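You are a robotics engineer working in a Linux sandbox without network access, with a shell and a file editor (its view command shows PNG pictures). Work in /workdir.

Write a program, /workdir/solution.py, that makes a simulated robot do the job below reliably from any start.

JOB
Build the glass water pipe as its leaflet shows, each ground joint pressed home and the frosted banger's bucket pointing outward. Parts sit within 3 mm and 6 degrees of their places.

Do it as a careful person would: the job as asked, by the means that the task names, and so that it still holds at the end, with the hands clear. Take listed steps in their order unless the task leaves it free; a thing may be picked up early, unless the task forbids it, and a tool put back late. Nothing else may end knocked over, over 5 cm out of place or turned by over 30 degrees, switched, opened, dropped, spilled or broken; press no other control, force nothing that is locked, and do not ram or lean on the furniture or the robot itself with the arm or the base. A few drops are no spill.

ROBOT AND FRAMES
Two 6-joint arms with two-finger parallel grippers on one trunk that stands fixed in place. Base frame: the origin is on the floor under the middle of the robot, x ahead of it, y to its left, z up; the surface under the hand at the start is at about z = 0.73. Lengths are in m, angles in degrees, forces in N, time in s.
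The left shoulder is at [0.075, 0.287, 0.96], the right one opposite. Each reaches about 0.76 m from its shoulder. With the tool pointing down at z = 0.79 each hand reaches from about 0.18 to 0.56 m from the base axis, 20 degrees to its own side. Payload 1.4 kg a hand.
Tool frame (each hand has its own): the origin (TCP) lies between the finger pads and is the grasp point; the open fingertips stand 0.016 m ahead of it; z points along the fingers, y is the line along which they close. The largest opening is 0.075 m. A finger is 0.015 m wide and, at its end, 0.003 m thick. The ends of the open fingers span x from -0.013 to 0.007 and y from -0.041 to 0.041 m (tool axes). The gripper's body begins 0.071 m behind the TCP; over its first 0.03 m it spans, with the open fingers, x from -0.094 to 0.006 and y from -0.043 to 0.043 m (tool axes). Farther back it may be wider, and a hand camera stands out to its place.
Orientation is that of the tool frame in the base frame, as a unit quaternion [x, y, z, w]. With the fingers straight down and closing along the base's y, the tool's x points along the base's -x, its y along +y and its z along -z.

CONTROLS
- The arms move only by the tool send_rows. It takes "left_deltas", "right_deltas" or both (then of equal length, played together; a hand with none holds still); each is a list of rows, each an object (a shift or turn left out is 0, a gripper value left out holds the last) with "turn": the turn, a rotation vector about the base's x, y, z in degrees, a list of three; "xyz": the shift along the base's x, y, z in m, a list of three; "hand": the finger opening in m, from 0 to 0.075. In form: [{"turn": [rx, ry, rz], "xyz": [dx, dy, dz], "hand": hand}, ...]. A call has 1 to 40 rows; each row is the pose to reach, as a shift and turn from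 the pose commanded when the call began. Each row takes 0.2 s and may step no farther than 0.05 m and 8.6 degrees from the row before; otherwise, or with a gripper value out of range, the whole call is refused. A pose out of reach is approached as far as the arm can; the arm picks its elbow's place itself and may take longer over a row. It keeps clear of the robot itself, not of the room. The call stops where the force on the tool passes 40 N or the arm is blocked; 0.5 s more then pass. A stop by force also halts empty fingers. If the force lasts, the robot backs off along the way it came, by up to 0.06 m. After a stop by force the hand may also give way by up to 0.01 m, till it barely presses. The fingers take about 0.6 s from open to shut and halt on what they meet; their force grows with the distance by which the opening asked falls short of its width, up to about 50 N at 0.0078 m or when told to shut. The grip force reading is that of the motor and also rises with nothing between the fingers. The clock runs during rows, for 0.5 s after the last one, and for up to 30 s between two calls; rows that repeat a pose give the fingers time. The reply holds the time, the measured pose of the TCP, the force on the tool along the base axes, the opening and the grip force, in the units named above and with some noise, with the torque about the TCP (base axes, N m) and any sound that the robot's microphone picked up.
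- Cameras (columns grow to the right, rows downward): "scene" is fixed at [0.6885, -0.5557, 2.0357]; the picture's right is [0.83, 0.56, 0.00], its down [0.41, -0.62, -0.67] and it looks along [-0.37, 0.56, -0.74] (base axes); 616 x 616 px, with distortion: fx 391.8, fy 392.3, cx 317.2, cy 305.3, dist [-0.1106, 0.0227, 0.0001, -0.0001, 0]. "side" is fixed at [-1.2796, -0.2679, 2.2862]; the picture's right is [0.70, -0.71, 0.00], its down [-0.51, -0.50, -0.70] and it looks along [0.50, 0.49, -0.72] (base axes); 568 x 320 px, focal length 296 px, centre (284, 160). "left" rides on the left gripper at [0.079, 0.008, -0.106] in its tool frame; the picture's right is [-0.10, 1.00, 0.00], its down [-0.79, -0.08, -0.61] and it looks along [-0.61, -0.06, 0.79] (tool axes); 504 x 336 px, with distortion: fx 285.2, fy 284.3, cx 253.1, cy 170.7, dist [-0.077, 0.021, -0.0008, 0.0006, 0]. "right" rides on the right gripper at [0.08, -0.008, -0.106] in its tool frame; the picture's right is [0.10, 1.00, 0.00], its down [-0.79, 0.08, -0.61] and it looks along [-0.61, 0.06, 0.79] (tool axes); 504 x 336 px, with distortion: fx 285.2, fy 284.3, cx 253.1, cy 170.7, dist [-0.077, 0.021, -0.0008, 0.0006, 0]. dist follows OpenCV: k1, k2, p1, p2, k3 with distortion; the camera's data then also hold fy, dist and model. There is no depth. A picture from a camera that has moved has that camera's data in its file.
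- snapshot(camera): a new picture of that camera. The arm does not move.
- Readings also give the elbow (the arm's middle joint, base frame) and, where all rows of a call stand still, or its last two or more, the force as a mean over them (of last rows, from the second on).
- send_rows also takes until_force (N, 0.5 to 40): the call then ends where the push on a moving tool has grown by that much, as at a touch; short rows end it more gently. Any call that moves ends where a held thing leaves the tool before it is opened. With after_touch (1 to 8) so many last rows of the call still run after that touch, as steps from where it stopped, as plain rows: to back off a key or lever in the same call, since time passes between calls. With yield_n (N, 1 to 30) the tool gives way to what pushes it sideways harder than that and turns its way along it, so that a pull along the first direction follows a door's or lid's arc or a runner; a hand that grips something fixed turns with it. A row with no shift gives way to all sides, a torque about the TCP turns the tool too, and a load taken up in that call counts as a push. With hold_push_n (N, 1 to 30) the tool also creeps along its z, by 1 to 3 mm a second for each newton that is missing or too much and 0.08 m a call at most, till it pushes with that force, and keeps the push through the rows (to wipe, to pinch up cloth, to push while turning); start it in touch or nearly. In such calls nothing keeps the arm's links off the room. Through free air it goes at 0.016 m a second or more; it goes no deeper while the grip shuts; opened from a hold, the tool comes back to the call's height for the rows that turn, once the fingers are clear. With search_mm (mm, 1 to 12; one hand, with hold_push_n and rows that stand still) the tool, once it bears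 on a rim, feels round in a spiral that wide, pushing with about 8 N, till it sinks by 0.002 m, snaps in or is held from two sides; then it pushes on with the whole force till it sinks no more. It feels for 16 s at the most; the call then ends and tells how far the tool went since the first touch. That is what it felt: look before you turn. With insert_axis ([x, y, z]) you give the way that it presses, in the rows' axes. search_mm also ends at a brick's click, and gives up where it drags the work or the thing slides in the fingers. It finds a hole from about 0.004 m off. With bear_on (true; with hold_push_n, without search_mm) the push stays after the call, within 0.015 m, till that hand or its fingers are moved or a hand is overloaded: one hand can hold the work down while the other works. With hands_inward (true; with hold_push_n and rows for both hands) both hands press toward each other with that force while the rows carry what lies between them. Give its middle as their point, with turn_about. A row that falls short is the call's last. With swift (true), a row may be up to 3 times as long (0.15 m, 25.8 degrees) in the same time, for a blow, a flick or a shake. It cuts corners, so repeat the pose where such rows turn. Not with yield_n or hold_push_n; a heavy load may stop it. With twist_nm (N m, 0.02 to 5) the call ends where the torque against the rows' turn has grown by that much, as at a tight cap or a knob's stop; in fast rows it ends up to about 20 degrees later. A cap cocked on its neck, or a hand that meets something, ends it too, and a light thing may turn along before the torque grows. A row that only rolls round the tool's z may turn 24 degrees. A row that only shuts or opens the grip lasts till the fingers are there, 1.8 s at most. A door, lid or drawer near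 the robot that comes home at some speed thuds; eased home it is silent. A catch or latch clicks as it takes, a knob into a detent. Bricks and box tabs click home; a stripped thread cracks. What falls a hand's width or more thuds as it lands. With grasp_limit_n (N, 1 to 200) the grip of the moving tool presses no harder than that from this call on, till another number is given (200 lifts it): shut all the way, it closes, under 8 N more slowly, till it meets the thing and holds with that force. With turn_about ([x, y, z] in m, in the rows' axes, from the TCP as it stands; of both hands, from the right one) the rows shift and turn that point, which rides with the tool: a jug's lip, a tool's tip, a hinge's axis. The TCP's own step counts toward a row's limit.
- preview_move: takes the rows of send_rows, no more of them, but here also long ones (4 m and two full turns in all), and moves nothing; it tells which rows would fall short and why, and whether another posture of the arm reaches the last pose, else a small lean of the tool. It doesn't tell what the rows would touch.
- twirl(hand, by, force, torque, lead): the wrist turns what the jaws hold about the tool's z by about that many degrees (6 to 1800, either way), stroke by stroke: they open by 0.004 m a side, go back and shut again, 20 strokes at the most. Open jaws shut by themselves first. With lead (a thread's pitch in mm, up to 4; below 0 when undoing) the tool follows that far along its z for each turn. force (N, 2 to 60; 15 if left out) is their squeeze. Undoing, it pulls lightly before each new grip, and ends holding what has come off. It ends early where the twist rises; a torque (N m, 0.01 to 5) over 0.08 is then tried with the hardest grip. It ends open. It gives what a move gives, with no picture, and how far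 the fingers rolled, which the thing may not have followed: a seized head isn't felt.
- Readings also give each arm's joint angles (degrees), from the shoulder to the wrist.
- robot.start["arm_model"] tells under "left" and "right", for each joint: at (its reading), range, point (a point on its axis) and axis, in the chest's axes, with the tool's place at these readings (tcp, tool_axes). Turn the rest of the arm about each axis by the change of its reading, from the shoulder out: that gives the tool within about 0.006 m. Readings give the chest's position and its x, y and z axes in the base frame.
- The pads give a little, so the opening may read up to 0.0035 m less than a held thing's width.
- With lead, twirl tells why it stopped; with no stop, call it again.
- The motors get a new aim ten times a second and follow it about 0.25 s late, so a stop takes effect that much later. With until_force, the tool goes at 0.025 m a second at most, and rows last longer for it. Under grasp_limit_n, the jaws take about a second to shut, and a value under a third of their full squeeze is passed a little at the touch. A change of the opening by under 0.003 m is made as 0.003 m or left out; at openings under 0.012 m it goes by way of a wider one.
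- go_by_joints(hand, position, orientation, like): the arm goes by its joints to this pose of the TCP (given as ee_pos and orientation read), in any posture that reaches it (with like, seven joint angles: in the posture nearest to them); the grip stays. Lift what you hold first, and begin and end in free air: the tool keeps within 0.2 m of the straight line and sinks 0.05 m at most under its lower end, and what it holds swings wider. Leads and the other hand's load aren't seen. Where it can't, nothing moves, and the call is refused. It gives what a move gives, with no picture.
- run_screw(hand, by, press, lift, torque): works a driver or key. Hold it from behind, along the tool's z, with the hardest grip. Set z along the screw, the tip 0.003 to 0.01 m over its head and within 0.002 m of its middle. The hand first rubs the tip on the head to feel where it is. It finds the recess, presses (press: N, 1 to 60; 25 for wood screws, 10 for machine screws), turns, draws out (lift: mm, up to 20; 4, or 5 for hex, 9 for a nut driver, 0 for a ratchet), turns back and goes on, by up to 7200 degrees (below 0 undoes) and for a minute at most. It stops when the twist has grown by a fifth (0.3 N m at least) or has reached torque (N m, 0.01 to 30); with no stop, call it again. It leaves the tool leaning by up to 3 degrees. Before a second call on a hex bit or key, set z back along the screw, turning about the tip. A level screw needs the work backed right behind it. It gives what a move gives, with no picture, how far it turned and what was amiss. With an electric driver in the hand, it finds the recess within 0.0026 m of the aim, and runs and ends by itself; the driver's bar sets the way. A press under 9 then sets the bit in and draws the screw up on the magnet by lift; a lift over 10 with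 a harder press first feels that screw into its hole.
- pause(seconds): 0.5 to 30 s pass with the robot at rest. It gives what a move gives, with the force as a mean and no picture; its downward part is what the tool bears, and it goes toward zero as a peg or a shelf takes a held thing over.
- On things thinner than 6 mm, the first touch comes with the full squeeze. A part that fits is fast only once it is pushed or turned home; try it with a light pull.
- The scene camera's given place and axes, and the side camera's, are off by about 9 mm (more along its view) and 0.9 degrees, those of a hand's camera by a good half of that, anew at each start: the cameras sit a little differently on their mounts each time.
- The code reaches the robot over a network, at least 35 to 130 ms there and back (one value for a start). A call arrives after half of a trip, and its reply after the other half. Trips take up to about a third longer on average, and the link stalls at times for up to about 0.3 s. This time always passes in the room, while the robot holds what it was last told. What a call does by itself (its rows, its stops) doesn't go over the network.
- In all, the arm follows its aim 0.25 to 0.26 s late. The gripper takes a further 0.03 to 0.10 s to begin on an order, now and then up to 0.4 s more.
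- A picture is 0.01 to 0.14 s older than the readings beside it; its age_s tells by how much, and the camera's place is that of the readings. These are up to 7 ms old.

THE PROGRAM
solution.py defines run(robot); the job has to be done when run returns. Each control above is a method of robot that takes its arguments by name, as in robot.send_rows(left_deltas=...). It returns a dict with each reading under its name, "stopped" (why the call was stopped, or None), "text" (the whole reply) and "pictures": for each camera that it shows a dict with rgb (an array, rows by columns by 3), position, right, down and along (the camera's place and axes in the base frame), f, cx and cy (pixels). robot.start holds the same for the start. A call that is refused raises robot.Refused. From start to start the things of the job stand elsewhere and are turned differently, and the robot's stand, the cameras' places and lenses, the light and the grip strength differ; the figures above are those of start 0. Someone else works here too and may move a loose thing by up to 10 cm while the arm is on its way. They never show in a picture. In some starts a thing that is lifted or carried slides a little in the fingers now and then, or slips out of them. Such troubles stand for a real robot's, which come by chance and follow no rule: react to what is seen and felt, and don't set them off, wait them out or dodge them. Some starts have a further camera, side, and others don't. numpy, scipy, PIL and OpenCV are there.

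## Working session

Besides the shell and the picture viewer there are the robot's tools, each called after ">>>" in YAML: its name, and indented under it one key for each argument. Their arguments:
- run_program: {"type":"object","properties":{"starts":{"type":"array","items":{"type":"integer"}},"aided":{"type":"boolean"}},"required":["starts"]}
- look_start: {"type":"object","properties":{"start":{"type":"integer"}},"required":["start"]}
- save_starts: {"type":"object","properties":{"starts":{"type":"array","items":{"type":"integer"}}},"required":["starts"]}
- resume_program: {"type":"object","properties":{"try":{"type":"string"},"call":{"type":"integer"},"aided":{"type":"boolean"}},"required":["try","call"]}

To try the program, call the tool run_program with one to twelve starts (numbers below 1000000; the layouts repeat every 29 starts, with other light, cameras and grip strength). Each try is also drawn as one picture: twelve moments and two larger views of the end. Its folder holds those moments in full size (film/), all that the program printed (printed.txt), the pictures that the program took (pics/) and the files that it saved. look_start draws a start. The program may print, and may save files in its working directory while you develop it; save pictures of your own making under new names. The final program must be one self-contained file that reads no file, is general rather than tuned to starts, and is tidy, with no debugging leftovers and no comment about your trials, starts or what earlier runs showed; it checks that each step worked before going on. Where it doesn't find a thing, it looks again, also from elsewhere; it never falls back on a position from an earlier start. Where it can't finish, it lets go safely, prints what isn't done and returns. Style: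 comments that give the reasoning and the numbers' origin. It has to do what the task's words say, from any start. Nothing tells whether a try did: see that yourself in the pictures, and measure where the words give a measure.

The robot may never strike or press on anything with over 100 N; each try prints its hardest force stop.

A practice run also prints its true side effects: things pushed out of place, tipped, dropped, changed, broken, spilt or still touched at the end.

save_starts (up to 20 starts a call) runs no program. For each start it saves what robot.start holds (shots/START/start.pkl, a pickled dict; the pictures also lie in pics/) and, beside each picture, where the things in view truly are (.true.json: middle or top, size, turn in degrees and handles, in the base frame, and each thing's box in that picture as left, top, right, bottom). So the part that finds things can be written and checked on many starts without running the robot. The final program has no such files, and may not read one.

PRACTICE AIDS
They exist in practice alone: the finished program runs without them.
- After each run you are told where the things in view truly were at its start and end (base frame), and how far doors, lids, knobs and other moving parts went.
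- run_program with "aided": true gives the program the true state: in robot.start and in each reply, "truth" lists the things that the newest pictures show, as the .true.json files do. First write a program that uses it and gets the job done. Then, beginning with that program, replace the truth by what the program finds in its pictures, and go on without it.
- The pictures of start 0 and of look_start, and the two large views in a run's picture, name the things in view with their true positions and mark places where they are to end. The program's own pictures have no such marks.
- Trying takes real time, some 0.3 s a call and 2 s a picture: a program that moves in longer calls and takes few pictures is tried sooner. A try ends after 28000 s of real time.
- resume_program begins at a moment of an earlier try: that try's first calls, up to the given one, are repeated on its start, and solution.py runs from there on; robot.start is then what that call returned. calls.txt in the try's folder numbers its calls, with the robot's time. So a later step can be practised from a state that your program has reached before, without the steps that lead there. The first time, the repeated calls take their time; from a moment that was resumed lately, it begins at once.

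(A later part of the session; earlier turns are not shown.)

```bash
cd /workdir; cat src/65_eyes.py src/60_motion.py
```

```text
# ----------------------------------------------------------------------------- finding things

# Spreads for World.loosen: mm along and degrees about x, y and z.
STANDING = np.array([1, 1, 0, 0, 0, 0.4])      # per mm by which a rack or the base may have slid
LYING = np.array([1, 1, 0.6, 1.5, 1.5, 2])     # the same for a loose part, which may lean on something
SLIPPING = np.array([1, 0.1, 1, 0.2, 1.5, 0.2])  # the same between the pads, in the tool's axes
IN_SOCKET = np.array([0.3, 0.3, 1, 0.8, 0.8, 1.5])


class Window:
    """What a view shows around a place, on a square grid of rays, for judging one body's poses there."""

    def __init__(self, world, view, body, centre):
        camera = view.arm.camera
        self.body, self.eye = body, camera[:3, 3]
        self.weight = length(centre - self.eye) ** -2
        grid = np.transpose(combinations(*[np.linspace(-1.5, 1.5, 40) * body.radius] * 2))
        self.rays = unit(centre - self.eye + grid @ swing(UP, unit(centre - self.eye))[:, :2].T)
        pixels = view.project(camera, self.eye + self.rays)
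        self.depth = np.where(view.inside(pixels) & (self.rays @ camera[:3, 2] > 0.5), np.inf, 0)
        if body.solids is RACK:
            self.depth[sample(view.clutter, (pixels[None] - 0.5) / 2)[0] > 0.5] = 0
        for owner, solid, pose in world.screens(view.arm):
            if owner is not body:
                hit = first_hit([solid], pose, self.eye, self.rays)
                # In front of something with the same look, the body would not show either.
                self.depth = np.minimum(self.depth, np.where(np.isfinite(hit) & (solid.look in body.looks), 0, hit))
        self.chance = sum(view.chance(look, pixels[None])[0] for look in body.looks) * (self.depth > 0)

    def overlap(self, pose):
        """Area that both the pose and the picture give to the body, and area that either does."""
        hit = first_hit(self.body.solids, pose, self.eye, self.rays)
        shows = hit < self.depth
        both, unseen = self.chance[shows].sum(), np.isfinite(hit).sum() - shows.sum()
        return self.weight * np.array([both, shows.sum() + self.chance.sum() - both + 0.05 * unseen + 1])


def likeness(windows, pose):
    both, either = sum(window.overlap(pose) for window in windows)
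    return both / either


class Eyes:
    """Keeps the world's poses true to the hand cameras' pictures."""

    def __init__(self, world, hands):
        self.world, self.hands = world, hands

    def look(self, *arms):
        views = [self.hands.picture(arm) for arm in arms]
        self.update(views)
        return views

    def update(self, views):
        world = self.world
        bodies = [body for body in world.bodies.values() if not body.lost and body.solids is not LEAFLET]
        for body in bodies:
            if body.parent is None or isinstance(body.parent, Arm):
                self.doubt(body, 0.2 if body.parent is None else 0.6)
        world.fit(views, bodies)

    def doubt(self, body, by):
        """Allow for the body's having moved by some mm, in the ways that its support lets it."""
        if isinstance(body.parent, Arm):
            self.world.loosen(body, by * SLIPPING, body.parent.pose)
        elif body.parent is not None:
            self.world.loosen(body, by * IN_SOCKET, body.pose)
        else:
            self.world.loosen(body, by * (LYING if body.name in SEATS else STANDING))

    def confirm(self, body, views):
        """Whether the views show the body where it is thought to be, after following a small move of it."""
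        world = self.world
        for by in (4, 12):
            before, saved = world.agreement(views, body), world.save()
            if before > 0.7:
                break
            self.doubt(body, by)
            self.update(views)
            if world.agreement(views, body) < before + 0.1:
                world.restore(saved)
        return world.agreement(views, body) > 0.45

    def revise(self, older):
        """Give older views the benefit of what has been learnt about the arms' lasting errors since."""
        for view in older:
            view.arm.restore(np.r_[self.world.arms[view.arm.side].errors[:18], view.arm.errors[18:]], 0)

    def windows(self, body, views, centre):
        return [Window(self.world, view, body, centre) for view in views]

    def blobs(self, body, view):
        """Rays to the largest patches of the body's look that nothing known accounts for."""
        camera, chance = view.arm.camera, view.chances[body.solids[0].look].copy()
        rows, columns = np.nonzero(chance > 0.1)
        rays = view.rays(camera, np.c_[columns, rows] * 2 + 0.5)
        for owner, solid, pose in self.world.screens(view.arm):
            if owner is not body and solid.look in body.looks:
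                hit = np.isfinite(first_hit([solid], pose, camera[:3, 3], rays))
                chance[rows[hit], columns[hit]] = 0
        patches = cv2.GaussianBlur(chance, (0, 0), 2) > 0.3
        _, _, stats, centres = cv2.connectedComponentsWithStats(patches.astype(np.uint8))
        rays = view.rays(camera, centres[1 + np.argsort(-stats[1:, cv2.CC_STAT_AREA])] * 2 + 0.5)
        x, y, _ = (camera[:3, 3] + rays * (TABLE_Z + body.middle[2] - camera[2, 3]) / np.minimum(rays[:, 2:], -0.01)).T
        return rays[(x > 0.12) & (x < 1) & (abs(y) < BENCH_HALF_WIDTH)][:3]

    def guesses(self, body, eye, ray):
        """Stacks of poses that put the body's middle on the ray: one for the table, one for a rack's top."""
        if body.name in SEATS:
            rests = np.r_[rest_poses(body), frame(-body.middle * (1, 1, 0))[None]]
            poses = (upright((0, 0, 0), np.arange(18) * 20 * DEG)[:, None] @ rests).reshape(-1, 4, 4)
        else:
            poses = upright((0, 0, 0), np.arange(-30, 31, 15) * DEG)  # these face the robot, more or less
        for level in (0, RACK_TOP) if body.name in SEATS else (0,):
            heights = carry(poses, body.middle)[:, 2]
            spots = eye + np.outer((TABLE_Z + level + heights - eye[2]) / min(ray[2], -0.01), ray)
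            spot = spots.mean(0)
            on_rack = any(clearance_from(RACK, rack.pose, spot[None])[0] < body.radius
                          for rack in self.world.racks.values() if not rack.lost)
            if on_rack or not level:
                yield spot, shifted(poses, spots - np.outer(heights, UP))

    def suits(self, body, spot):
        """The racks look alike, and are told apart by their side."""
        return all(side * spot[1] > 0.05 for side, rack in self.world.racks.items() if rack is body)

    @staticmethod
    def climb(body, windows, pose):
        """Slide and turn the pose on its support for as long as that makes it more like the pictures."""
        best, stride = likeness(windows, pose), 0.3
        while stride > 0.02:
            about = frame(carry(pose, body.middle))
            steps = np.r_[np.eye(3), -np.eye(3)] * stride
            tries = about @ upright(steps * (body.radius, body.radius, 0), steps[:, 2]) @ inverse(about) @ pose
            values = [likeness(windows, each) for each in tries]
            if max(values) > best + 0.002:
                best, pose = max(values), tries[np.argmax(values)]
            else:
                stride /= 2
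        return best, pose

    def find(self, body, views, least=0.55):
        """Search the views for the body, wherever it may rest. Tells whether a pose was at least this like them."""
        world, found, spots = self.world, [], []
        for view in views:
            for ray in self.blobs(body, view):
                for spot, poses in self.guesses(body, view.arm.camera[:3, 3], ray):
                    if self.suits(body, spot) and all(length(spot - other) > 0.25 * body.radius for other in spots):
                        spots.append(spot)
                        windows = self.windows(body, views, spot)
                        windows = sorted(windows, key=lambda window: -window.weight * window.chance.sum())[:3]
                        values = np.array([likeness(windows, pose) for pose in poses])
                        found += [(values[k], poses[k], windows) for k in np.argsort(-values)[:8]]
        found.sort(key=lambda guess: -guess[0])
        found = [self.climb(body, windows, pose) for value, pose, windows in found[:10] if value > 0.6 * found[0][0] > 0.07]
        found.sort(key=lambda guess: -guess[0])
        saved, results = world.save(), []
        for pose in [pose for _, pose in found[:5 if body.name in SEATS else 1]] + ([] if body.lost else [body.pose]):
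            world.put(body, None, pose, 5 * LYING if body.name in SEATS else 30 * STANDING)
            if body.solids is not LEAFLET:
                world.fit(views, [body])
            results.append((likeness(self.windows(body, views, body.centre), body.pose), world.save()))
            world.restore(saved)
        value, best = max(results, key=lambda result: result[0], default=(0, None))
        if value > least:
            world.restore(best)
            self.doubt(body, 1.5)
        return value > least

    def find_fixtures(self, views, older):
        """Find the base and the racks, or find them anew where they fit badly."""
        for body in (self.world.base, *self.world.racks.values()):
            # Until both cameras have seen the base, they disagree by centimetres, so each is taken alone.
            for chosen in [views + older] if older else [[view] for view in views]:
                if body.lost or older and self.world.agreement(views + older, body) < 0.6:
                    self.find(body, chosen)
                    self.update(views)
                    self.revise(older)

    def fill_racks(self, parts, views):
        """Put those of the parts in their holes in the racks that the views show there."""
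        world, saved = self.world, {part: (part.parent, part.local, part.missed) for part in parts}
        parts = [part for part in parts if not world.racks[SLOTS[part.name][0]].lost]
        for part in parts:
            rack = world.racks[SLOTS[part.name][0]]
            world.put(part, rack, rack.pose @ slot_pose(part.name), IN_SOCKET * (1, 1, 0.3, 1, 1, 1), rack.pose @ slot_pose(part.name))
        for part in [part for part in parts if likeness(self.windows(part, views, part.centre), part.pose) < 0.3]:
            part.parent, part.local, part.missed = saved[part]


def frozen(views):
    """The views with their cameras fixed where they stand now, for use after the arms have moved on."""
    for view in views:
        view.arm = copy.copy(view.arm)
    return views
# ----------------------------------------------------------------------------- moving

STIFFNESS = np.array([80, 80, 80, 10, 10, 10])  # N m per radian with which each joint follows its aim


class Hands:
    """The robot's controls in terms of true tool poses.

    A joint comes to rest short of its aim by its friction and sag. Every move therefore
    changes the aim by as much as the joints have to change, which keeps that lag out of it."""

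    def __init__(self, robot, world):
        self.robot, self.world, self.snaps = robot, world, 0
        self.note(robot.start)
        self.aim = {arm: arm.q for arm in world.arms.values()}
        for arm in world.arms.values():
            arm.reported_mount = inverse(arm.read) @ self.reported_camera(robot.start["pictures"][arm.name])

    @staticmethod
    def reported_camera(picture):
        axes = Rotation.from_matrix(np.c_[picture["right"], picture["down"], picture["along"]]).as_matrix()
        return frame(picture["position"], axes)

    def note(self, reply):
        self.reply = reply
        self.snaps += "snap" in reply.get("text", "")
        for arm in self.world.arms.values():
            axes = Rotation.from_quat(reply[arm.name + "_orientation"]).as_matrix()
            arm.set_read(frame(reply[arm.name + "_ee_pos"], axes))
            arm.opening = reply[arm.name + "_opening"]

    def force(self, arm):
        """The force on the tool, as a mean where the last rows stood still."""
        return np.array(self.reply.get(arm.name + "_mean force", self.reply[arm.name + "_contact_force"]))

    def picture(self, arm):
        picture = self.robot.snapshot(camera=arm.name)["pictures"][arm.name]
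        arm.set_read(self.reported_camera(picture) @ inverse(arm.reported_mount))
        self.world.age(arm)
        return View(arm, picture)

    def play(self, arm, aims, opening=None, **options):
        """Send the arm through these joint aims, a row each. Tells whether it got through them all."""
        fingers = {} if opening is None else {"hand": float(np.clip(opening, 0, 0.075))}
        for first in range(0, len(aims), 40):
            batch, start = np.array(aims[first:first + 40]), forward(arm.side, self.aim[arm])[0]
            steps = [between(start, pose) for pose in forward(arm.side, batch)[0]]
            rows = [dict(fingers, xyz=shift.tolist(), turn=(rotvec / DEG).tolist()) for shift, rotvec in steps]
            try:
                self.note(self.robot.send_rows(**{arm.name + "_deltas": rows}, **options))
            except self.robot.Refused:
                return False
            # After a stop, or a row that fell short, the robot takes the pose where it is for its aim.
            if self.reply["stopped"] or "out of reach" in self.reply["text"]:
                self.aim.update({each: each.q for each in (self.aim if self.reply["stopped"] else [arm])})
                return False
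            self.aim[arm] = batch[-1]
        return True

    @staticmethod
    def paced(arm, along, stride):
        """Rows along these joint angles that step by stride at most, and by 7.5 degrees."""
        poses = forward(arm.side, along)[0]
        turns = length(rotvec_of(poses[1:, :3, :3] @ poses[:-1, :3, :3].swapaxes(1, 2)))
        time = np.r_[0, np.cumsum(np.maximum(length(np.diff(poses[:, :3, 3], axis=0)) / stride, turns / (7.5 * DEG)) + 1e-6)]
        rows = np.linspace(0, time[-1], 2 + int(time[-1]))[1:]
        return list(np.transpose([np.interp(rows, time, angles) for angles in along.T]))

    def aim_for(self, arm, aim, stride=0.012, still=0):
        """Change the joints' aim and hold it for so many rows."""
        return self.play(arm, self.paced(arm, np.array([self.aim[arm], aim]), stride) + [aim] * still)

    def glide(self, arm, pose, stride=0.012, still=0, opening=None):
        """Take the tool to a pose nearby along a straight line."""
        shift, rotvec = between(arm.pose, pose)
        shares = np.linspace(0, 1, 2 + int(length(shift) / 0.015 + length(rotvec) / 0.2))
        along = np.array([arm.reading_at(moved_by(arm.pose, share * shift, share * rotvec)) for share in shares])
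        rows = self.paced(arm, along - along[0] + self.aim[arm], stride)
        return self.play(arm, rows + rows[-1:] * still, opening)

    def settle(self, arm, pose, within=0.8 * MM, tries=3):
        """Correct until the tool is at pose; its height matters half as much. Tells whether the way was free:
        friction swallows up to 7 mm of a correction, and one that fails by more is taken back."""
        for _ in range(tries):
            aim, (shift, rotvec) = self.aim[arm], between(arm.pose, pose)
            if length(shift * (1, 1, 0.5)) < within and length(rotvec) < 1.2 * DEG:
                break
            if not self.glide(arm, moved_by(arm.pose, shift, 0.8 * rotvec)):
                return False
            if length(between(arm.pose, pose)[0]) > max(0.7 * length(shift), 8 * MM):
                self.aim_for(arm, aim)
                return False
        return True

    def follow(self, arm, legs, opening=None):
        """Play a route of the planner's: slowly where there is little room, with a halt at each corner."""
        rows, start = [], joints_for(arm.side, arm.pose)
        first, last = self.aim[arm] - start, arm.reading_at(forward(arm.side, legs[-1][0][-1])[0]) - legs[-1][0][-1]
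        way = np.cumsum([0] + [length(along[-1] - along[0]) for along, _ in legs]) + 1e-9
        # On a long way the joints end up with another lag, which is best taken as none.
        fade = min(way[-1] / 0.5, 1) / way[-1]
        for (along, room), begin, end in zip(legs, way, way[1:]):
            share = np.linspace(begin, end, len(along))[:, None] * fade
            stride = np.clip(np.minimum(room[1:], room[:-1]), 0.012, 0.04)
            rows += self.paced(arm, along + (1 - share) * first + share * last, stride)
            rows += rows[-1:]
        return self.play(arm, rows, opening)

    def fingers(self, arm, opening, **options):
        return self.play(arm, [self.aim[arm]] * 2, opening, **options)

    @staticmethod
    def give(arm, point):
        """By how much each joint has to be aimed past its place for each newton of push straight down through point."""
        return (np.cross(arm.axes, point - arm.points) @ -UP) * (1 / STIFFNESS + Arm.GIVE)
```

```bash
cd /workdir; cat fromrun.py labels.py showlab.py devtask.py devassist.py devrec.py devtruth.py devload.py mk.sh
```

```text
"""assisted run -> data/*.pkl (states after the fit, checked against the truth)"""
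from devload import *
def convert(run):
    R=load(run);rec=R['rec'];w=World();D=[];seen=[];why=dict(dup=0,ok=0,early=0)
    for i,e in enumerate(rec):
        if e['call']!='snapshot': continue
        j=i
        while j<len(rec) and rec[j]['call']=='snapshot': j+=1
        st=rec[j]['before'] if j<len(rec) else R['end'];restore(w,st)
        k=i
        while rec[k-1]['call']=='snapshot': k-=1
        truth=[t for x in rec[k:j] for t in x['r']['truth']];mine=e['r']['truth']
        if not all(b.known for b in(w.base,*w.racks.values(),w.bodies['leaflet'])): why['early']+=1;continue
        side=1 if 'left' in e['pics'] else -1;cam=w.arms[side].camera;sp=[];unsure=[];bad=False
        for b in w.bodies.values():
            if b.name=='leaflet': continue
            t=truth_of(b,truth) if b.known else None
            if t is not None:
                m=truth_misfit(b,t,b.pose);tilt=angle_between(b.pose[:3,2],UP)/DEG
                if length(m[:3])>.0019 or abs(tilt-t['tilt'])>3.2 or b.lost:
                    if b.name not in SEATS and length(m[:3])>.0025: bad=True
                    unsure.append(b.name);sp.append((t['centre'],b.radius+.004))
            elif b.known and (b.lost or isinstance(b.parent,Arm)): unsure.append(b.name)
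            if b.name in SEATS and (not b.known or t is None and b.lost):
                ts=[t for x in sorted(shots(R),key=lambda x:abs(x['n']-e['n']))[:12] for t in x['r']['truth'] if t['name']==TRUE_NAME.get(b.name,b.name)]
                if 'diffuser' in b.name:
                    o=w.bodies['first diffuser' if b.name[0]=='s' else 'second diffuser'];ts=[t for t in ts if not o.known or length(o.centre-t['centre'])>.01]
                sp+=[(t['centre'],b.radius+.004) for t in ts[:1]]
        key=(side,cam,tuple(None if b.parent is None else b.parent.name for b in w.bodies.values()))
        if bad: continue
        if any(s==side and p==key[2] and length((c-cam)[:3,3])<.012 and abs(c-cam)[:3,:3].max()<.1 for s,c,p in seen): why['dup']+=1;continue
        seen.append(key);why['ok']+=1
        v=view_of(w,e);_,u,n,l,o=w.outlines(v,[b for b in w.bodies.values() if not b.lost and b.name not in unsure and b.name!='leaflet'])
        good=int((v.edges(u,n,l,2)[1]>0).sum()) if len(u) else 0
        D.append(dict(pics=e['pics'],state=st,good=good,tot=len(u),chi=0,truth=mine,loose=[],unsure=unsure,spheres=sp,n=e['n'],tag=e['tag'],least=.4))
    pickle.dump(D,open('data/%s.pkl'%run,'wb'));print(run,why,'ag %.2f'%np.median([d['good']/(d['tot']+1) for d in D]),'unsure',sum(len(d['unsure'])>0 for d in D),flush=True)
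for r in sys.argv[1:]: convert(os.path.basename(r))
from devload import *
def disk(r): return cv2.getStructuringElement(cv2.MORPH_ELLIPSE,(2*r+1,2*r+1))
def render(w,v,unsure=(),spheres=(),rough=()):
    """label picture; 255 = do not learn"""
    rays,shape=grid_rays(v);eye=v.arm.camera[:3,3];depth=np.full(len(rays),np.inf);lab=np.zeros(len(rays),'u1');ign=np.zeros(shape,bool)
    own=np.zeros(len(rays),bool);ro_=own.copy()
    for b in w.known_bodies():
        for s in b.solids:
            t=first_hit([s],b.pose,eye,rays);m=t<depth;depth[m]=t[m];lab[m]=s.look;own[m]=b.name in unsure;ro_[m]=b.name in rough
    def band(m,r,ri=None):
        m=m.reshape(shape).astype('u1');return (cv2.dilate(m,disk(r))>0)&~(cv2.erode(m,disk(ri or r))>0)
    ign|=band(lab==PAPER,5)&np.isin(lab,(PAPER,OTHER)).reshape(shape)
    if not w.bodies['leaflet'].known: ign|=((lab==OTHER)&(rays[:,0]>0)&(eye[0]+rays[:,0]*(TABLE_Z-eye[2])/np.minimum(rays[:,2],-1e-6)>w.base.pose[0,3]+.1)).reshape(shape)
    ign|=cv2.dilate(own.reshape(shape).astype('u1'),disk(8))>0
    if ro_.any(): ign|=band(ro_,int(np.clip(np.sqrt(ro_.sum())/16,1,5)))
    for c,r in spheres:
        d=np.array(c)-eye;ign|=((d@d-np.maximum(rays@d,0)**2<r*r)&(depth>length(d)-r)).reshape(shape)
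    for groups,ro,ri in((w.arms[-v.arm.side].whole(),14,None),(v.arm.hand()[2:],8,45),(v.arm.hand()[:2],3,3)):
        t=np.min([first_hit(s,p,eye,rays) for s,p in groups],0);m=t<depth-.5*MM
        busy=cv2.dilate((lab!=OTHER).reshape(shape).astype('u1'),disk(2))>0
        if ri is None:
            f=np.min([first_hit(s,p,eye,rays) for s,p in groups[:2]],0)<depth-.5*MM
            ign|=((cv2.dilate((m&~f).reshape(shape).astype('u1'),disk(ro))>0)|band(f,5))&busy
        else: ign=ign&~(cv2.erode(m.reshape(shape).astype('u1'),disk(ri))>0)|band(m,ro,ri)&busy
        lab[m]=OTHER;depth[m]=t[m]
    lab=lab.reshape(shape);lab[ign]=255
    return lab
def tint(rgb,lab):
    im=rgb[...,::-1].astype('f');im*=200/np.percentile(im,90);c=PALETTE[lab];e=(cv2.morphologyEx(lab,cv2.MORPH_GRADIENT,np.ones((2,2),'u1'))>0)
    o=np.where((lab==255)[...,None],im*.5+(100,0,100),np.where((lab>0)[...,None],im*.75+c*.25,im));o[e]=o[e]*.5+c[e]*.5
    return np.clip(o,0,255).astype('u1')[::-1,::-1]
ROUGH={'014_start1':('small ash catcher',),'015_start35':('small ash catcher',),'015_start44':('banger liner',)}
def do(f):
    w=World();D=load(f);run=os.path.basename(f)[:-4];n=0
    for g in glob.glob('lab/%s_*'%run): os.remove(g)
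    for k,e in enumerate(D):
        if e['good']<40 or e['good']<e.get('least',.72)*e['tot'] or e['chi']>e.get('chimax',14): continue
        restore(w,e['state']);v=view_of(w,e,Bare);sp=list(e.get('spheres',[]))
        for name in e['loose']:
            if w.bodies[name].known: continue
            ts=[t for j in sorted(range(len(D)),key=lambda j:abs(j-k)) for t in D[j]['truth'] if t['name']==TRUE_NAME.get(name,name) and('diff' not in name or t['centre'][2]<.75)]
            b=w.bodies[name];sp.append((ts[0]['centre'],length(b.skin-b.middle).max()+.004))
        lab=render(w,v,e.get('unsure',()),sp,e.get('rough',ROUGH.get(run,())));n+=1
        cv2.imwrite('lab/%s_%03d.png'%(run,k),np.dstack([v.rgb,lab]))
    print(run,n,len(D),flush=True)
if __name__=='__main__':
    for f in sys.argv[1:]: do(f)
from labels import *
fs=sorted(glob.glob('lab/'+sys.argv[1]+'*.png'));rng=np.random.default_rng(int(sys.argv[2]));fs=[fs[i] for i in rng.choice(len(fs),12,False)]
ims=[cv2.imread(f,-1) for f in fs];mont([tint(i[...,:3],np.ascontiguousarray(i[...,3])) for i in ims],3,labels=[os.path.basename(f) for f in fs])
# ---- tracing (development only)
import traceback
LOG=[];CUR={'part':None,'robot':None}
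def log(*a): r=CUR['robot'];LOG.append('%4d %6.1f '%(r.n,r.clock)+' '.join(str(x) for x in a))
def mm(v): return '['+' '.join('%.1f'%(x*1e3) for x in v)+']'
def nm(x): return getattr(x,'name',None)
def traced(cls,name,after=None,before=None):
    f=getattr(cls,name)
    def g(s,*a,**k):
        if before: before(s,*a,**k)
        t=time.process_time();r=f(s,*a,**k)
        if after:
            try: after(s,r,time.process_time()-t,*a,**k)
            except Exception: log(traceback.format_exc())
        return r
    setattr(cls,name,g)
class Abort(BaseException): pass
LIMIT=dict(pics=260,setbacks=7)
def t_pic(s,r,dt,arm):
    CUR['pics']=CUR.get('pics',0)+1
    if CUR['pics']>LIMIT['pics'] or CUR.get('setbacks',0)>LIMIT['setbacks']: raise Abort
    for t in getattr(CUR['robot'],'last_truth',[]): CUR['truth'].append(t)
def t_look(s,views,dt,*arms):
    w=s.world;p=CUR['part'];out='look %s %.1fs'%('+'.join(a.name[0] for a in arms),dt);T=CUR['truth'][::-1]
    if p is not None and not p.lost and not w.base.lost:
        par=w.bodies[SEATS[p.name][0]];t=truth_of(p,T);out+=' ag %.2f'%w.agreement(views,p)
        ref=par if isinstance(p.parent,Arm) and length((p.pose-w.seat(p))[:2,3])<.02 or p.parent is par else p.parent if isinstance(p.parent,Body) else None
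        if t:
            e=truth_misfit(p,t,p.pose);tr=ref and truth_of(ref,T)
            if tr: e[:3]-=truth_misfit(ref,tr,ref.pose)[:3]
            out+=' err%s%s tilt true %s est %.1f'%('/'+ref.name if tr else '',mm(e),t['tilt'],angle_between(p.pose[:3,2],UP)/DEG)
        if ref is par: out+=' left %s pag %.2f'%(mm((p.pose-w.seat(p))[:3,3]),w.agreement(views,par))
        if isinstance(p.parent,Arm): out+=' inhand %s'%mm(carry(p.local,p.middle))
    log('   ',out)
def t_install(s,p): CUR['part']=p;CUR['robot'].tag=p.name;log('=====',p.name,'on',nm(p.parent))
def t_move(s,m,dt,p,push=0):
    if m is None: return log('  plan none %.1fs'%dt)
    T=p.pose@m.grip;G=m.goal@m.grip;f=lambda T:'yaw %d pitch %d'%(heading(-T[:3,0]+T[:3,2])/DEG,angle_between(T[:3,2],-UP)/DEG*np.sign(-T[2,0]))
    log('  plan %.1fs'%dt,m.arm.name,'seat' if m.to_seat else 'table %s'%mm(m.goal[:3,3]),'merit %.2f'%m.merit,'grip',mm(m.grip[:3,3]),'w %.0f'%(m.width*1e3),'pick',f(T),'put',f(G))
def t_play(s,r,dt,arm,aims,opening=None,**k):
    b=brief(s.reply)
    if b or not r or arm.name+'_mean force' in s.reply and len(aims)<14 and abs(s.force(arm)).max()>2.5 or k: log('      play',arm.name[0],len(aims),'F',np.round(s.force(arm),1),'op %.1f'%(arm.opening*1e3),b[:160])
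def t_find(s,r,dt,b,*a,**k):
    t=r and truth_of(b,CUR['truth'][::-1]);log('  find',b.name,r,'%.1fs'%dt,mm(truth_misfit(b,t,b.pose)) if t else '')
traced(Hands,'picture',t_pic);traced(Eyes,'look',t_look,lambda s,*a:CUR.update(truth=[]));traced(Builder,'install',None,t_install);traced(Planner,'next_move',t_move);traced(Hands,'play',t_play);traced(Eyes,'find',t_find)
traced(Eyes,'confirm',lambda s,r,dt,b,v:(not r or dt>.15) and log('    confirm',b.name,r,'%.2f'%s.world.agreement(v,b)))
for _n in('survey','examine','take','set_down','enter','press_home','present','let_go','recover','aim_at','park'):
    traced(Builder,_n,(lambda n:lambda s,r,dt,*a,**k:n in('aim_at','examine','survey') and r is False and log('  ->',n,r))(_n),(lambda n:lambda s,*a,**k:n not in('aim_at','park') and log('  '+n,nm(a[0]) or ''))(_n))
traced(Hands,'settle',lambda s,r,dt,arm,pose,*a,**k:(r is False or length(between(arm.pose,pose)[0])>.003) and log('      settle',r,mm(between(arm.pose,pose)[0])))
traced(Planner,'route',lambda s,r,dt,arm,*a,**k:(r is None or min(x.min() for _,x in r)<.004) and log('      route',arm.name,None if r is None else '%.1f'%(1e3*min(x.min() for _,x in r))))
_print=print
def print(*a): CUR['setbacks']=CUR.get('setbacks',0)+1;log('PRINT',*a);_print('%d'%CUR['robot'].n,*a)
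def run(robot):
    robot=CUR['robot']=Spy(robot);t0=time.time()
    try:
        b=Builder(robot);robot.world=b.world;robot.hands=b.hands
        if 'dev_setup' in globals(): dev_setup(b,robot)
        try: b.build()
        except Abort: print('ABORT')
        left=[p.name for p in b.parts if p not in b.home]
        print('left',left,'clock %d'%robot.clock,'cpu %d'%time.process_time(),'real %d'%(time.time()-t0),'pics',sum(e['call']=='snapshot' for e in REC))
    except Exception: print(traceback.format_exc()[-700:])
    finally: robot.save();open('log.txt','w').write('\n'.join(LOG)+'\n')
# ---- truth as an extra measurement, for collecting labelled pictures (development only)
def full_misfit(b,t,pose):
    m=truth_misfit(b,t,pose)
    if t['tilt']<=4 and b.name in SEATS: m=np.r_[m,-pose[:2,2]*.45*MM/(max(.7,t['tilt'])*DEG)]
    return m
def assist(eyes,b,t):
    w=eyes.world
    for k in range(2):
        pose=b.pose;m=full_misfit(b,t,pose)
        J=np.array([(full_misfit(b,t,pose@nudge(-e))-full_misfit(b,t,pose@nudge(e)))/(2*e.max()) for e in np.diag([1e-3]*3+[.005]*3)]).T
        Hm=J@np.linalg.inv(adjoint(pose))@b.sensitivity(w.size);S=Hm@w.covariance@Hm.T+np.eye(len(m))*(.5*MM)**2;chi=m@np.linalg.solve(S,m)
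        if chi<35:
            K=w.covariance@Hm.T@np.linalg.inv(S);d=K@m;w.covariance=w.covariance-K@S@K.T
            for n in w.nodes: n.restore(n.save(),d[n.states])
            return
        if k or length(m[:3])>.025: return
        w.loosen(b,np.array([1,1,1,1,1,1])*(4 if b.name in SEATS else 4*STANDING))
_fit=World.fit
def fit_assisted(s,views,bodies):
    if 'eyes' in CUR and any(v.arm is s.arms[v.arm.side] for v in views):
        for b in sorted(bodies,key=lambda b:b.name in SEATS):
            t=truth_of(b,CUR['truth'][::-1])
            if t: assist(CUR['eyes'],b,t)
    return _fit(s,views,bodies)
World.fit=fit_assisted
_find=Eyes.find
def find_assisted(s,b,views,least=.55):
    w=s.world;saved=w.save();ok=_find(s,b,views,least)
    if b.name not in SEATS: return ok
    ts=[t for t in CUR['truth'][::-1] if t['name']==TRUE_NAME.get(b.name,b.name)]
    if 'diffuser' in b.name:
        o=w.bodies['first diffuser' if b.name[0]=='s' else 'second diffuser'];ts=[t for t in ts if o.lost or length(o.centre-t['centre'])>.02]
    if not ts: return ok
    t=ts[0];c=np.array(t['centre'])
    if ok and abs(truth_misfit(b,t,b.pose)).max()<.005: return ok
    log('  VISION',('wrong' if ok else 'missed'),b.name);w.restore(saved)
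    W=sorted(s.windows(b,views,c),key=lambda x:-x.weight*x.chance.sum())[:3]
    R=np.array([turn(UP*y)@turn(np.array([np.cos(d),np.sin(d),0])*t['tilt']*DEG) for y in np.arange(24)*15*DEG for d in ([0] if b.round else np.arange(8)*np.pi/4)])
    poses=frame(c-R@true_middle(b),R);vals=np.array([likeness(W,p) for p in poses])
    if vals.max()<.3: return False
    w.put(b,None,poses[vals.argmax()],(1,1,1,6,6,6));assist(s,b,t);_fit(w,views,[b]);return True
Eyes.find=find_assisted
def dev_setup(b,robot): CUR['eyes']=b.eyes
# ---- development recorder (not part of the final program)
import pickle,time,zlib
REC=[]
def snapshot_state(world):
    return dict(arms={s:dict(errors=a.errors.copy(),read=a.read.copy(),opening=a.opening) for s,a in world.arms.items()},
        bodies={n:(None if b.parent is None else b.parent.name,None if b.local is None else b.local.copy(),b.missed) for n,b in world.bodies.items()})
class Spy:
    def __init__(s,robot): s._r=robot;s.start=robot.start;s.Refused=robot.Refused;s.truth={};s.see(robot.start);s.n=0;s.world=None;s.hands=None;s.tag='';s.clock=0
    def see(s,r):
        if r.get('truth') is not None: s.last_truth=r['truth']
        for t in r.get('truth') or []:
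            n=t['name']
            s.truth[n]=t
    def __getattr__(s,name):
        f=getattr(s._r,name)
        def g(**k):
            before=None if s.world is None else snapshot_state(s.world)
            r=f(**k);s.see(r);s.n+=1;s.clock=r.get('clock',s.clock)
            e=dict(n=s.n,call=name,args=k,tag=s.tag,before=before,r={a:b for a,b in r.items() if a not in('pictures',)})
            if r.get('pictures'): e['pics']={c:{a:(b if a!='rgb' else cv2.imencode('.png',b)[1].tobytes()) for a,b in p.items()} for c,p in r['pictures'].items()}
            if s.hands is not None: e['aim']={a.name:np.array(p) for a,p in s.hands.aim.items()}
            REC.append(e);return r
        return g
    def save(s):
        st={a:b for a,b in s.start.items() if a!='pictures'}
        pics={c:{a:(b if a!='rgb' else cv2.imencode('.png',b)[1].tobytes()) for a,b in p.items()} for c,p in s.start.get('pictures',{}).items() if c in('left','right')}
        pickle.dump(dict(start=st,pics=pics,rec=REC,end=None if s.world is None else snapshot_state(s.world)),open('rec.pkl','wb'))
def brief(r):
    keys=('stops so','clock','left_','right_','chest','head','left joints','right joints','hardest press')
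    return ' | '.join(l for l in r['text'].split('\n') if not l.startswith(keys))
# ---- truth as a measurement (development only)
TRUE_NAME={'base':'pipe base','left rack':'first bamboo rack','right rack':'second bamboo rack','first diffuser':'honeycomb diffuser','second diffuser':'honeycomb diffuser','leaflet':'pipe leaflet'}
TRUE_MIDDLE={'base':(0,0,.0425),'left rack':(0,0,.0145),'right rack':(0,0,.0145),'frosted banger':(0,-.0245,.0275)}
def true_middle(b): return np.array(TRUE_MIDDLE.get(b.name,b.middle))
def truth_of(b,truth):
    ts=[t for t in truth or [] if t['name']==TRUE_NAME.get(b.name,b.name)]
    if ts and 'diffuser' in b.name:
        t=min(ts,key=lambda t:np.linalg.norm(t['centre']-b.centre));return t if np.linalg.norm(t['centre']-b.centre)<.12 else None
    return ts[0] if ts else None
def truth_misfit(b,t,pose):
    m=np.array(t['centre'])-carry(pose,true_middle(b))
    if t['tilt']<=1 and abs(sum(t['foot_top_z'])/2-t['centre'][2])<.0008: m[2]=(m[2]+sum(t['foot_top_z'])-2*carry(pose,true_middle(b))[2])/3
    if not b.round and t['tilt']<20: m=np.r_[m,wrapped((t['yaw']+90)*DEG-heading(-pose[:3,1])-np.pi/2)*.06]
    if t['tilt']>4: m=np.r_[m,(t['tilt']*DEG-angle_between(pose[:3,2],UP))*.05]
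    return m
def truth_update(w,bodies,truth,sigma=.45*MM,gate=None):
    for b in bodies:
        t=truth_of(b,truth) if b.known else None
        if t is None: continue
        pose=b.pose;m=truth_misfit(b,t,pose)
        J=np.array([(truth_misfit(b,t,pose@nudge(-e))-truth_misfit(b,t,pose@nudge(e)))/(2*e.max()) for e in np.diag([1e-3]*3+[.005]*3)]).T
        Hm=J@np.linalg.inv(adjoint(pose))@b.sensitivity(w.size)
        S=Hm@w.covariance@Hm.T+np.eye(len(m))*sigma**2;K=w.covariance@Hm.T@np.linalg.inv(S);d=K@m
        w.covariance=w.covariance-K@S@K.T
        for n in w.nodes: n.restore(n.save(),d[n.states])
import pickle,sys,glob,os,subprocess,time
_src=''.join(open(f).read() for f in sorted(glob.glob('/workdir/src/[0-9]*.py')))
open('/tmp/lib_%d.py'%os.getpid(),'w').write(_src)
exec(compile(_src,'/tmp/lib_%d.py'%os.getpid(),'exec'))
for _f in('devtruth.py','devrec.py'): exec(compile(open('/workdir/'+_f).read(),_f,'exec'))
from mont import mont
def load(run):
    p=glob.glob('/workdir/runs/%03d_*/rec.pkl'%run)[0] if isinstance(run,int) else run if run.endswith('.pkl') else '/workdir/runs/%s/rec.pkl'%run
    return pickle.load(open(p,'rb'))
def pic(e):
    c,p=next(iter(e['pics'].items()));p=dict(p);p['rgb']=cv2.imdecode(np.frombuffer(p['rgb'],np.uint8),1);return c,p
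def restore(w,st):
    for s,a in w.arms.items():
        d=st['arms'][s];a.errors=d['errors'].copy();a.opening=d['opening'];a.set_read(d['read'])
    nodes={n.name:n for n in w.nodes}
    for b in w.bodies.values(): b.parent=b.local=None;b.missed=False
    for n,(p,l,*m) in st['bodies'].items():
        if n in w.bodies: b=w.bodies[n];b.parent=None if p is None else nodes[p];b.local=l;b.missed=bool(m and m[0])
PALETTE=np.array([(0,0,0),(200,200,200),(40,140,200),(90,60,60),(255,255,120),(0,0,255),(255,60,0),(0,160,0),(160,200,0),(200,0,130),(0,120,255),(0,255,255),(180,100,255),(120,120,120),(200,255,255)]+[(255,255,255)]*241,'u1')
def overlay(w,v,bodies=None,S=3,crop=None,spacing=3,flip=True,seg=False):
    im=cv2.resize(v.rgb[...,::-1],None,fx=S,fy=S,interpolation=cv2.INTER_CUBIC)
    im=np.clip(im.astype('f')*200/np.percentile(im,90),0,255).astype('u1')
    if seg: im=cv2.resize((np.moveaxis(v.chances,0,2)@PALETTE[:15]).astype('u1'),im.shape[1::-1])
    P,u,n,l,o=w.outlines(v,bodies or [b for b in w.bodies.values() if not b.lost],spacing)
    if len(u):
        ok=v.edges(u,n,l,2)[1]>0
        for x,k in zip((u+.5)*S-.5,ok): cv2.circle(im,(int(x[0]*16),int(x[1]*16)),10,(0,255,255) if k else (255,0,255),-1,cv2.LINE_AA,4)
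    if crop is not None:
        c,r=crop;c=np.clip((np.array(c)*S).astype(int),r*S,np.array(im.shape[1::-1])-r*S);im=im[c[1]-r*S:c[1]+r*S,c[0]-r*S:c[0]+r*S]
    return np.ascontiguousarray(im[::-1,::-1]) if flip else im
def shots(R): return [e for e in R['rec'] if e['call']=='snapshot']
class Bare(View):
    def __init__(s,arm,picture):
        global segment
        k=segment;segment=lambda rgb:np.zeros((15,1,1),"f")
        try: super().__init__(arm,picture)
        finally: segment=k
def view_of(w,e,cls=None):
    c,p=pic(e);return (cls or View)(w.arms[1 if c=='left' else -1],p)
def grid_rays(v,step=1):
    y,x=np.mgrid[0:336:step,0:504:step];return v.rays(v.arm.camera,np.c_[x.ravel(),y.ravel()].astype(float)),x.shape
#!/bin/bash
# development build: library + recorder + a script
cat src/[0-9]*.py devrec.py devtruth.py "$@" > solution.py; python3 -c "import ast;ast.parse(open('solution.py').read())"
```

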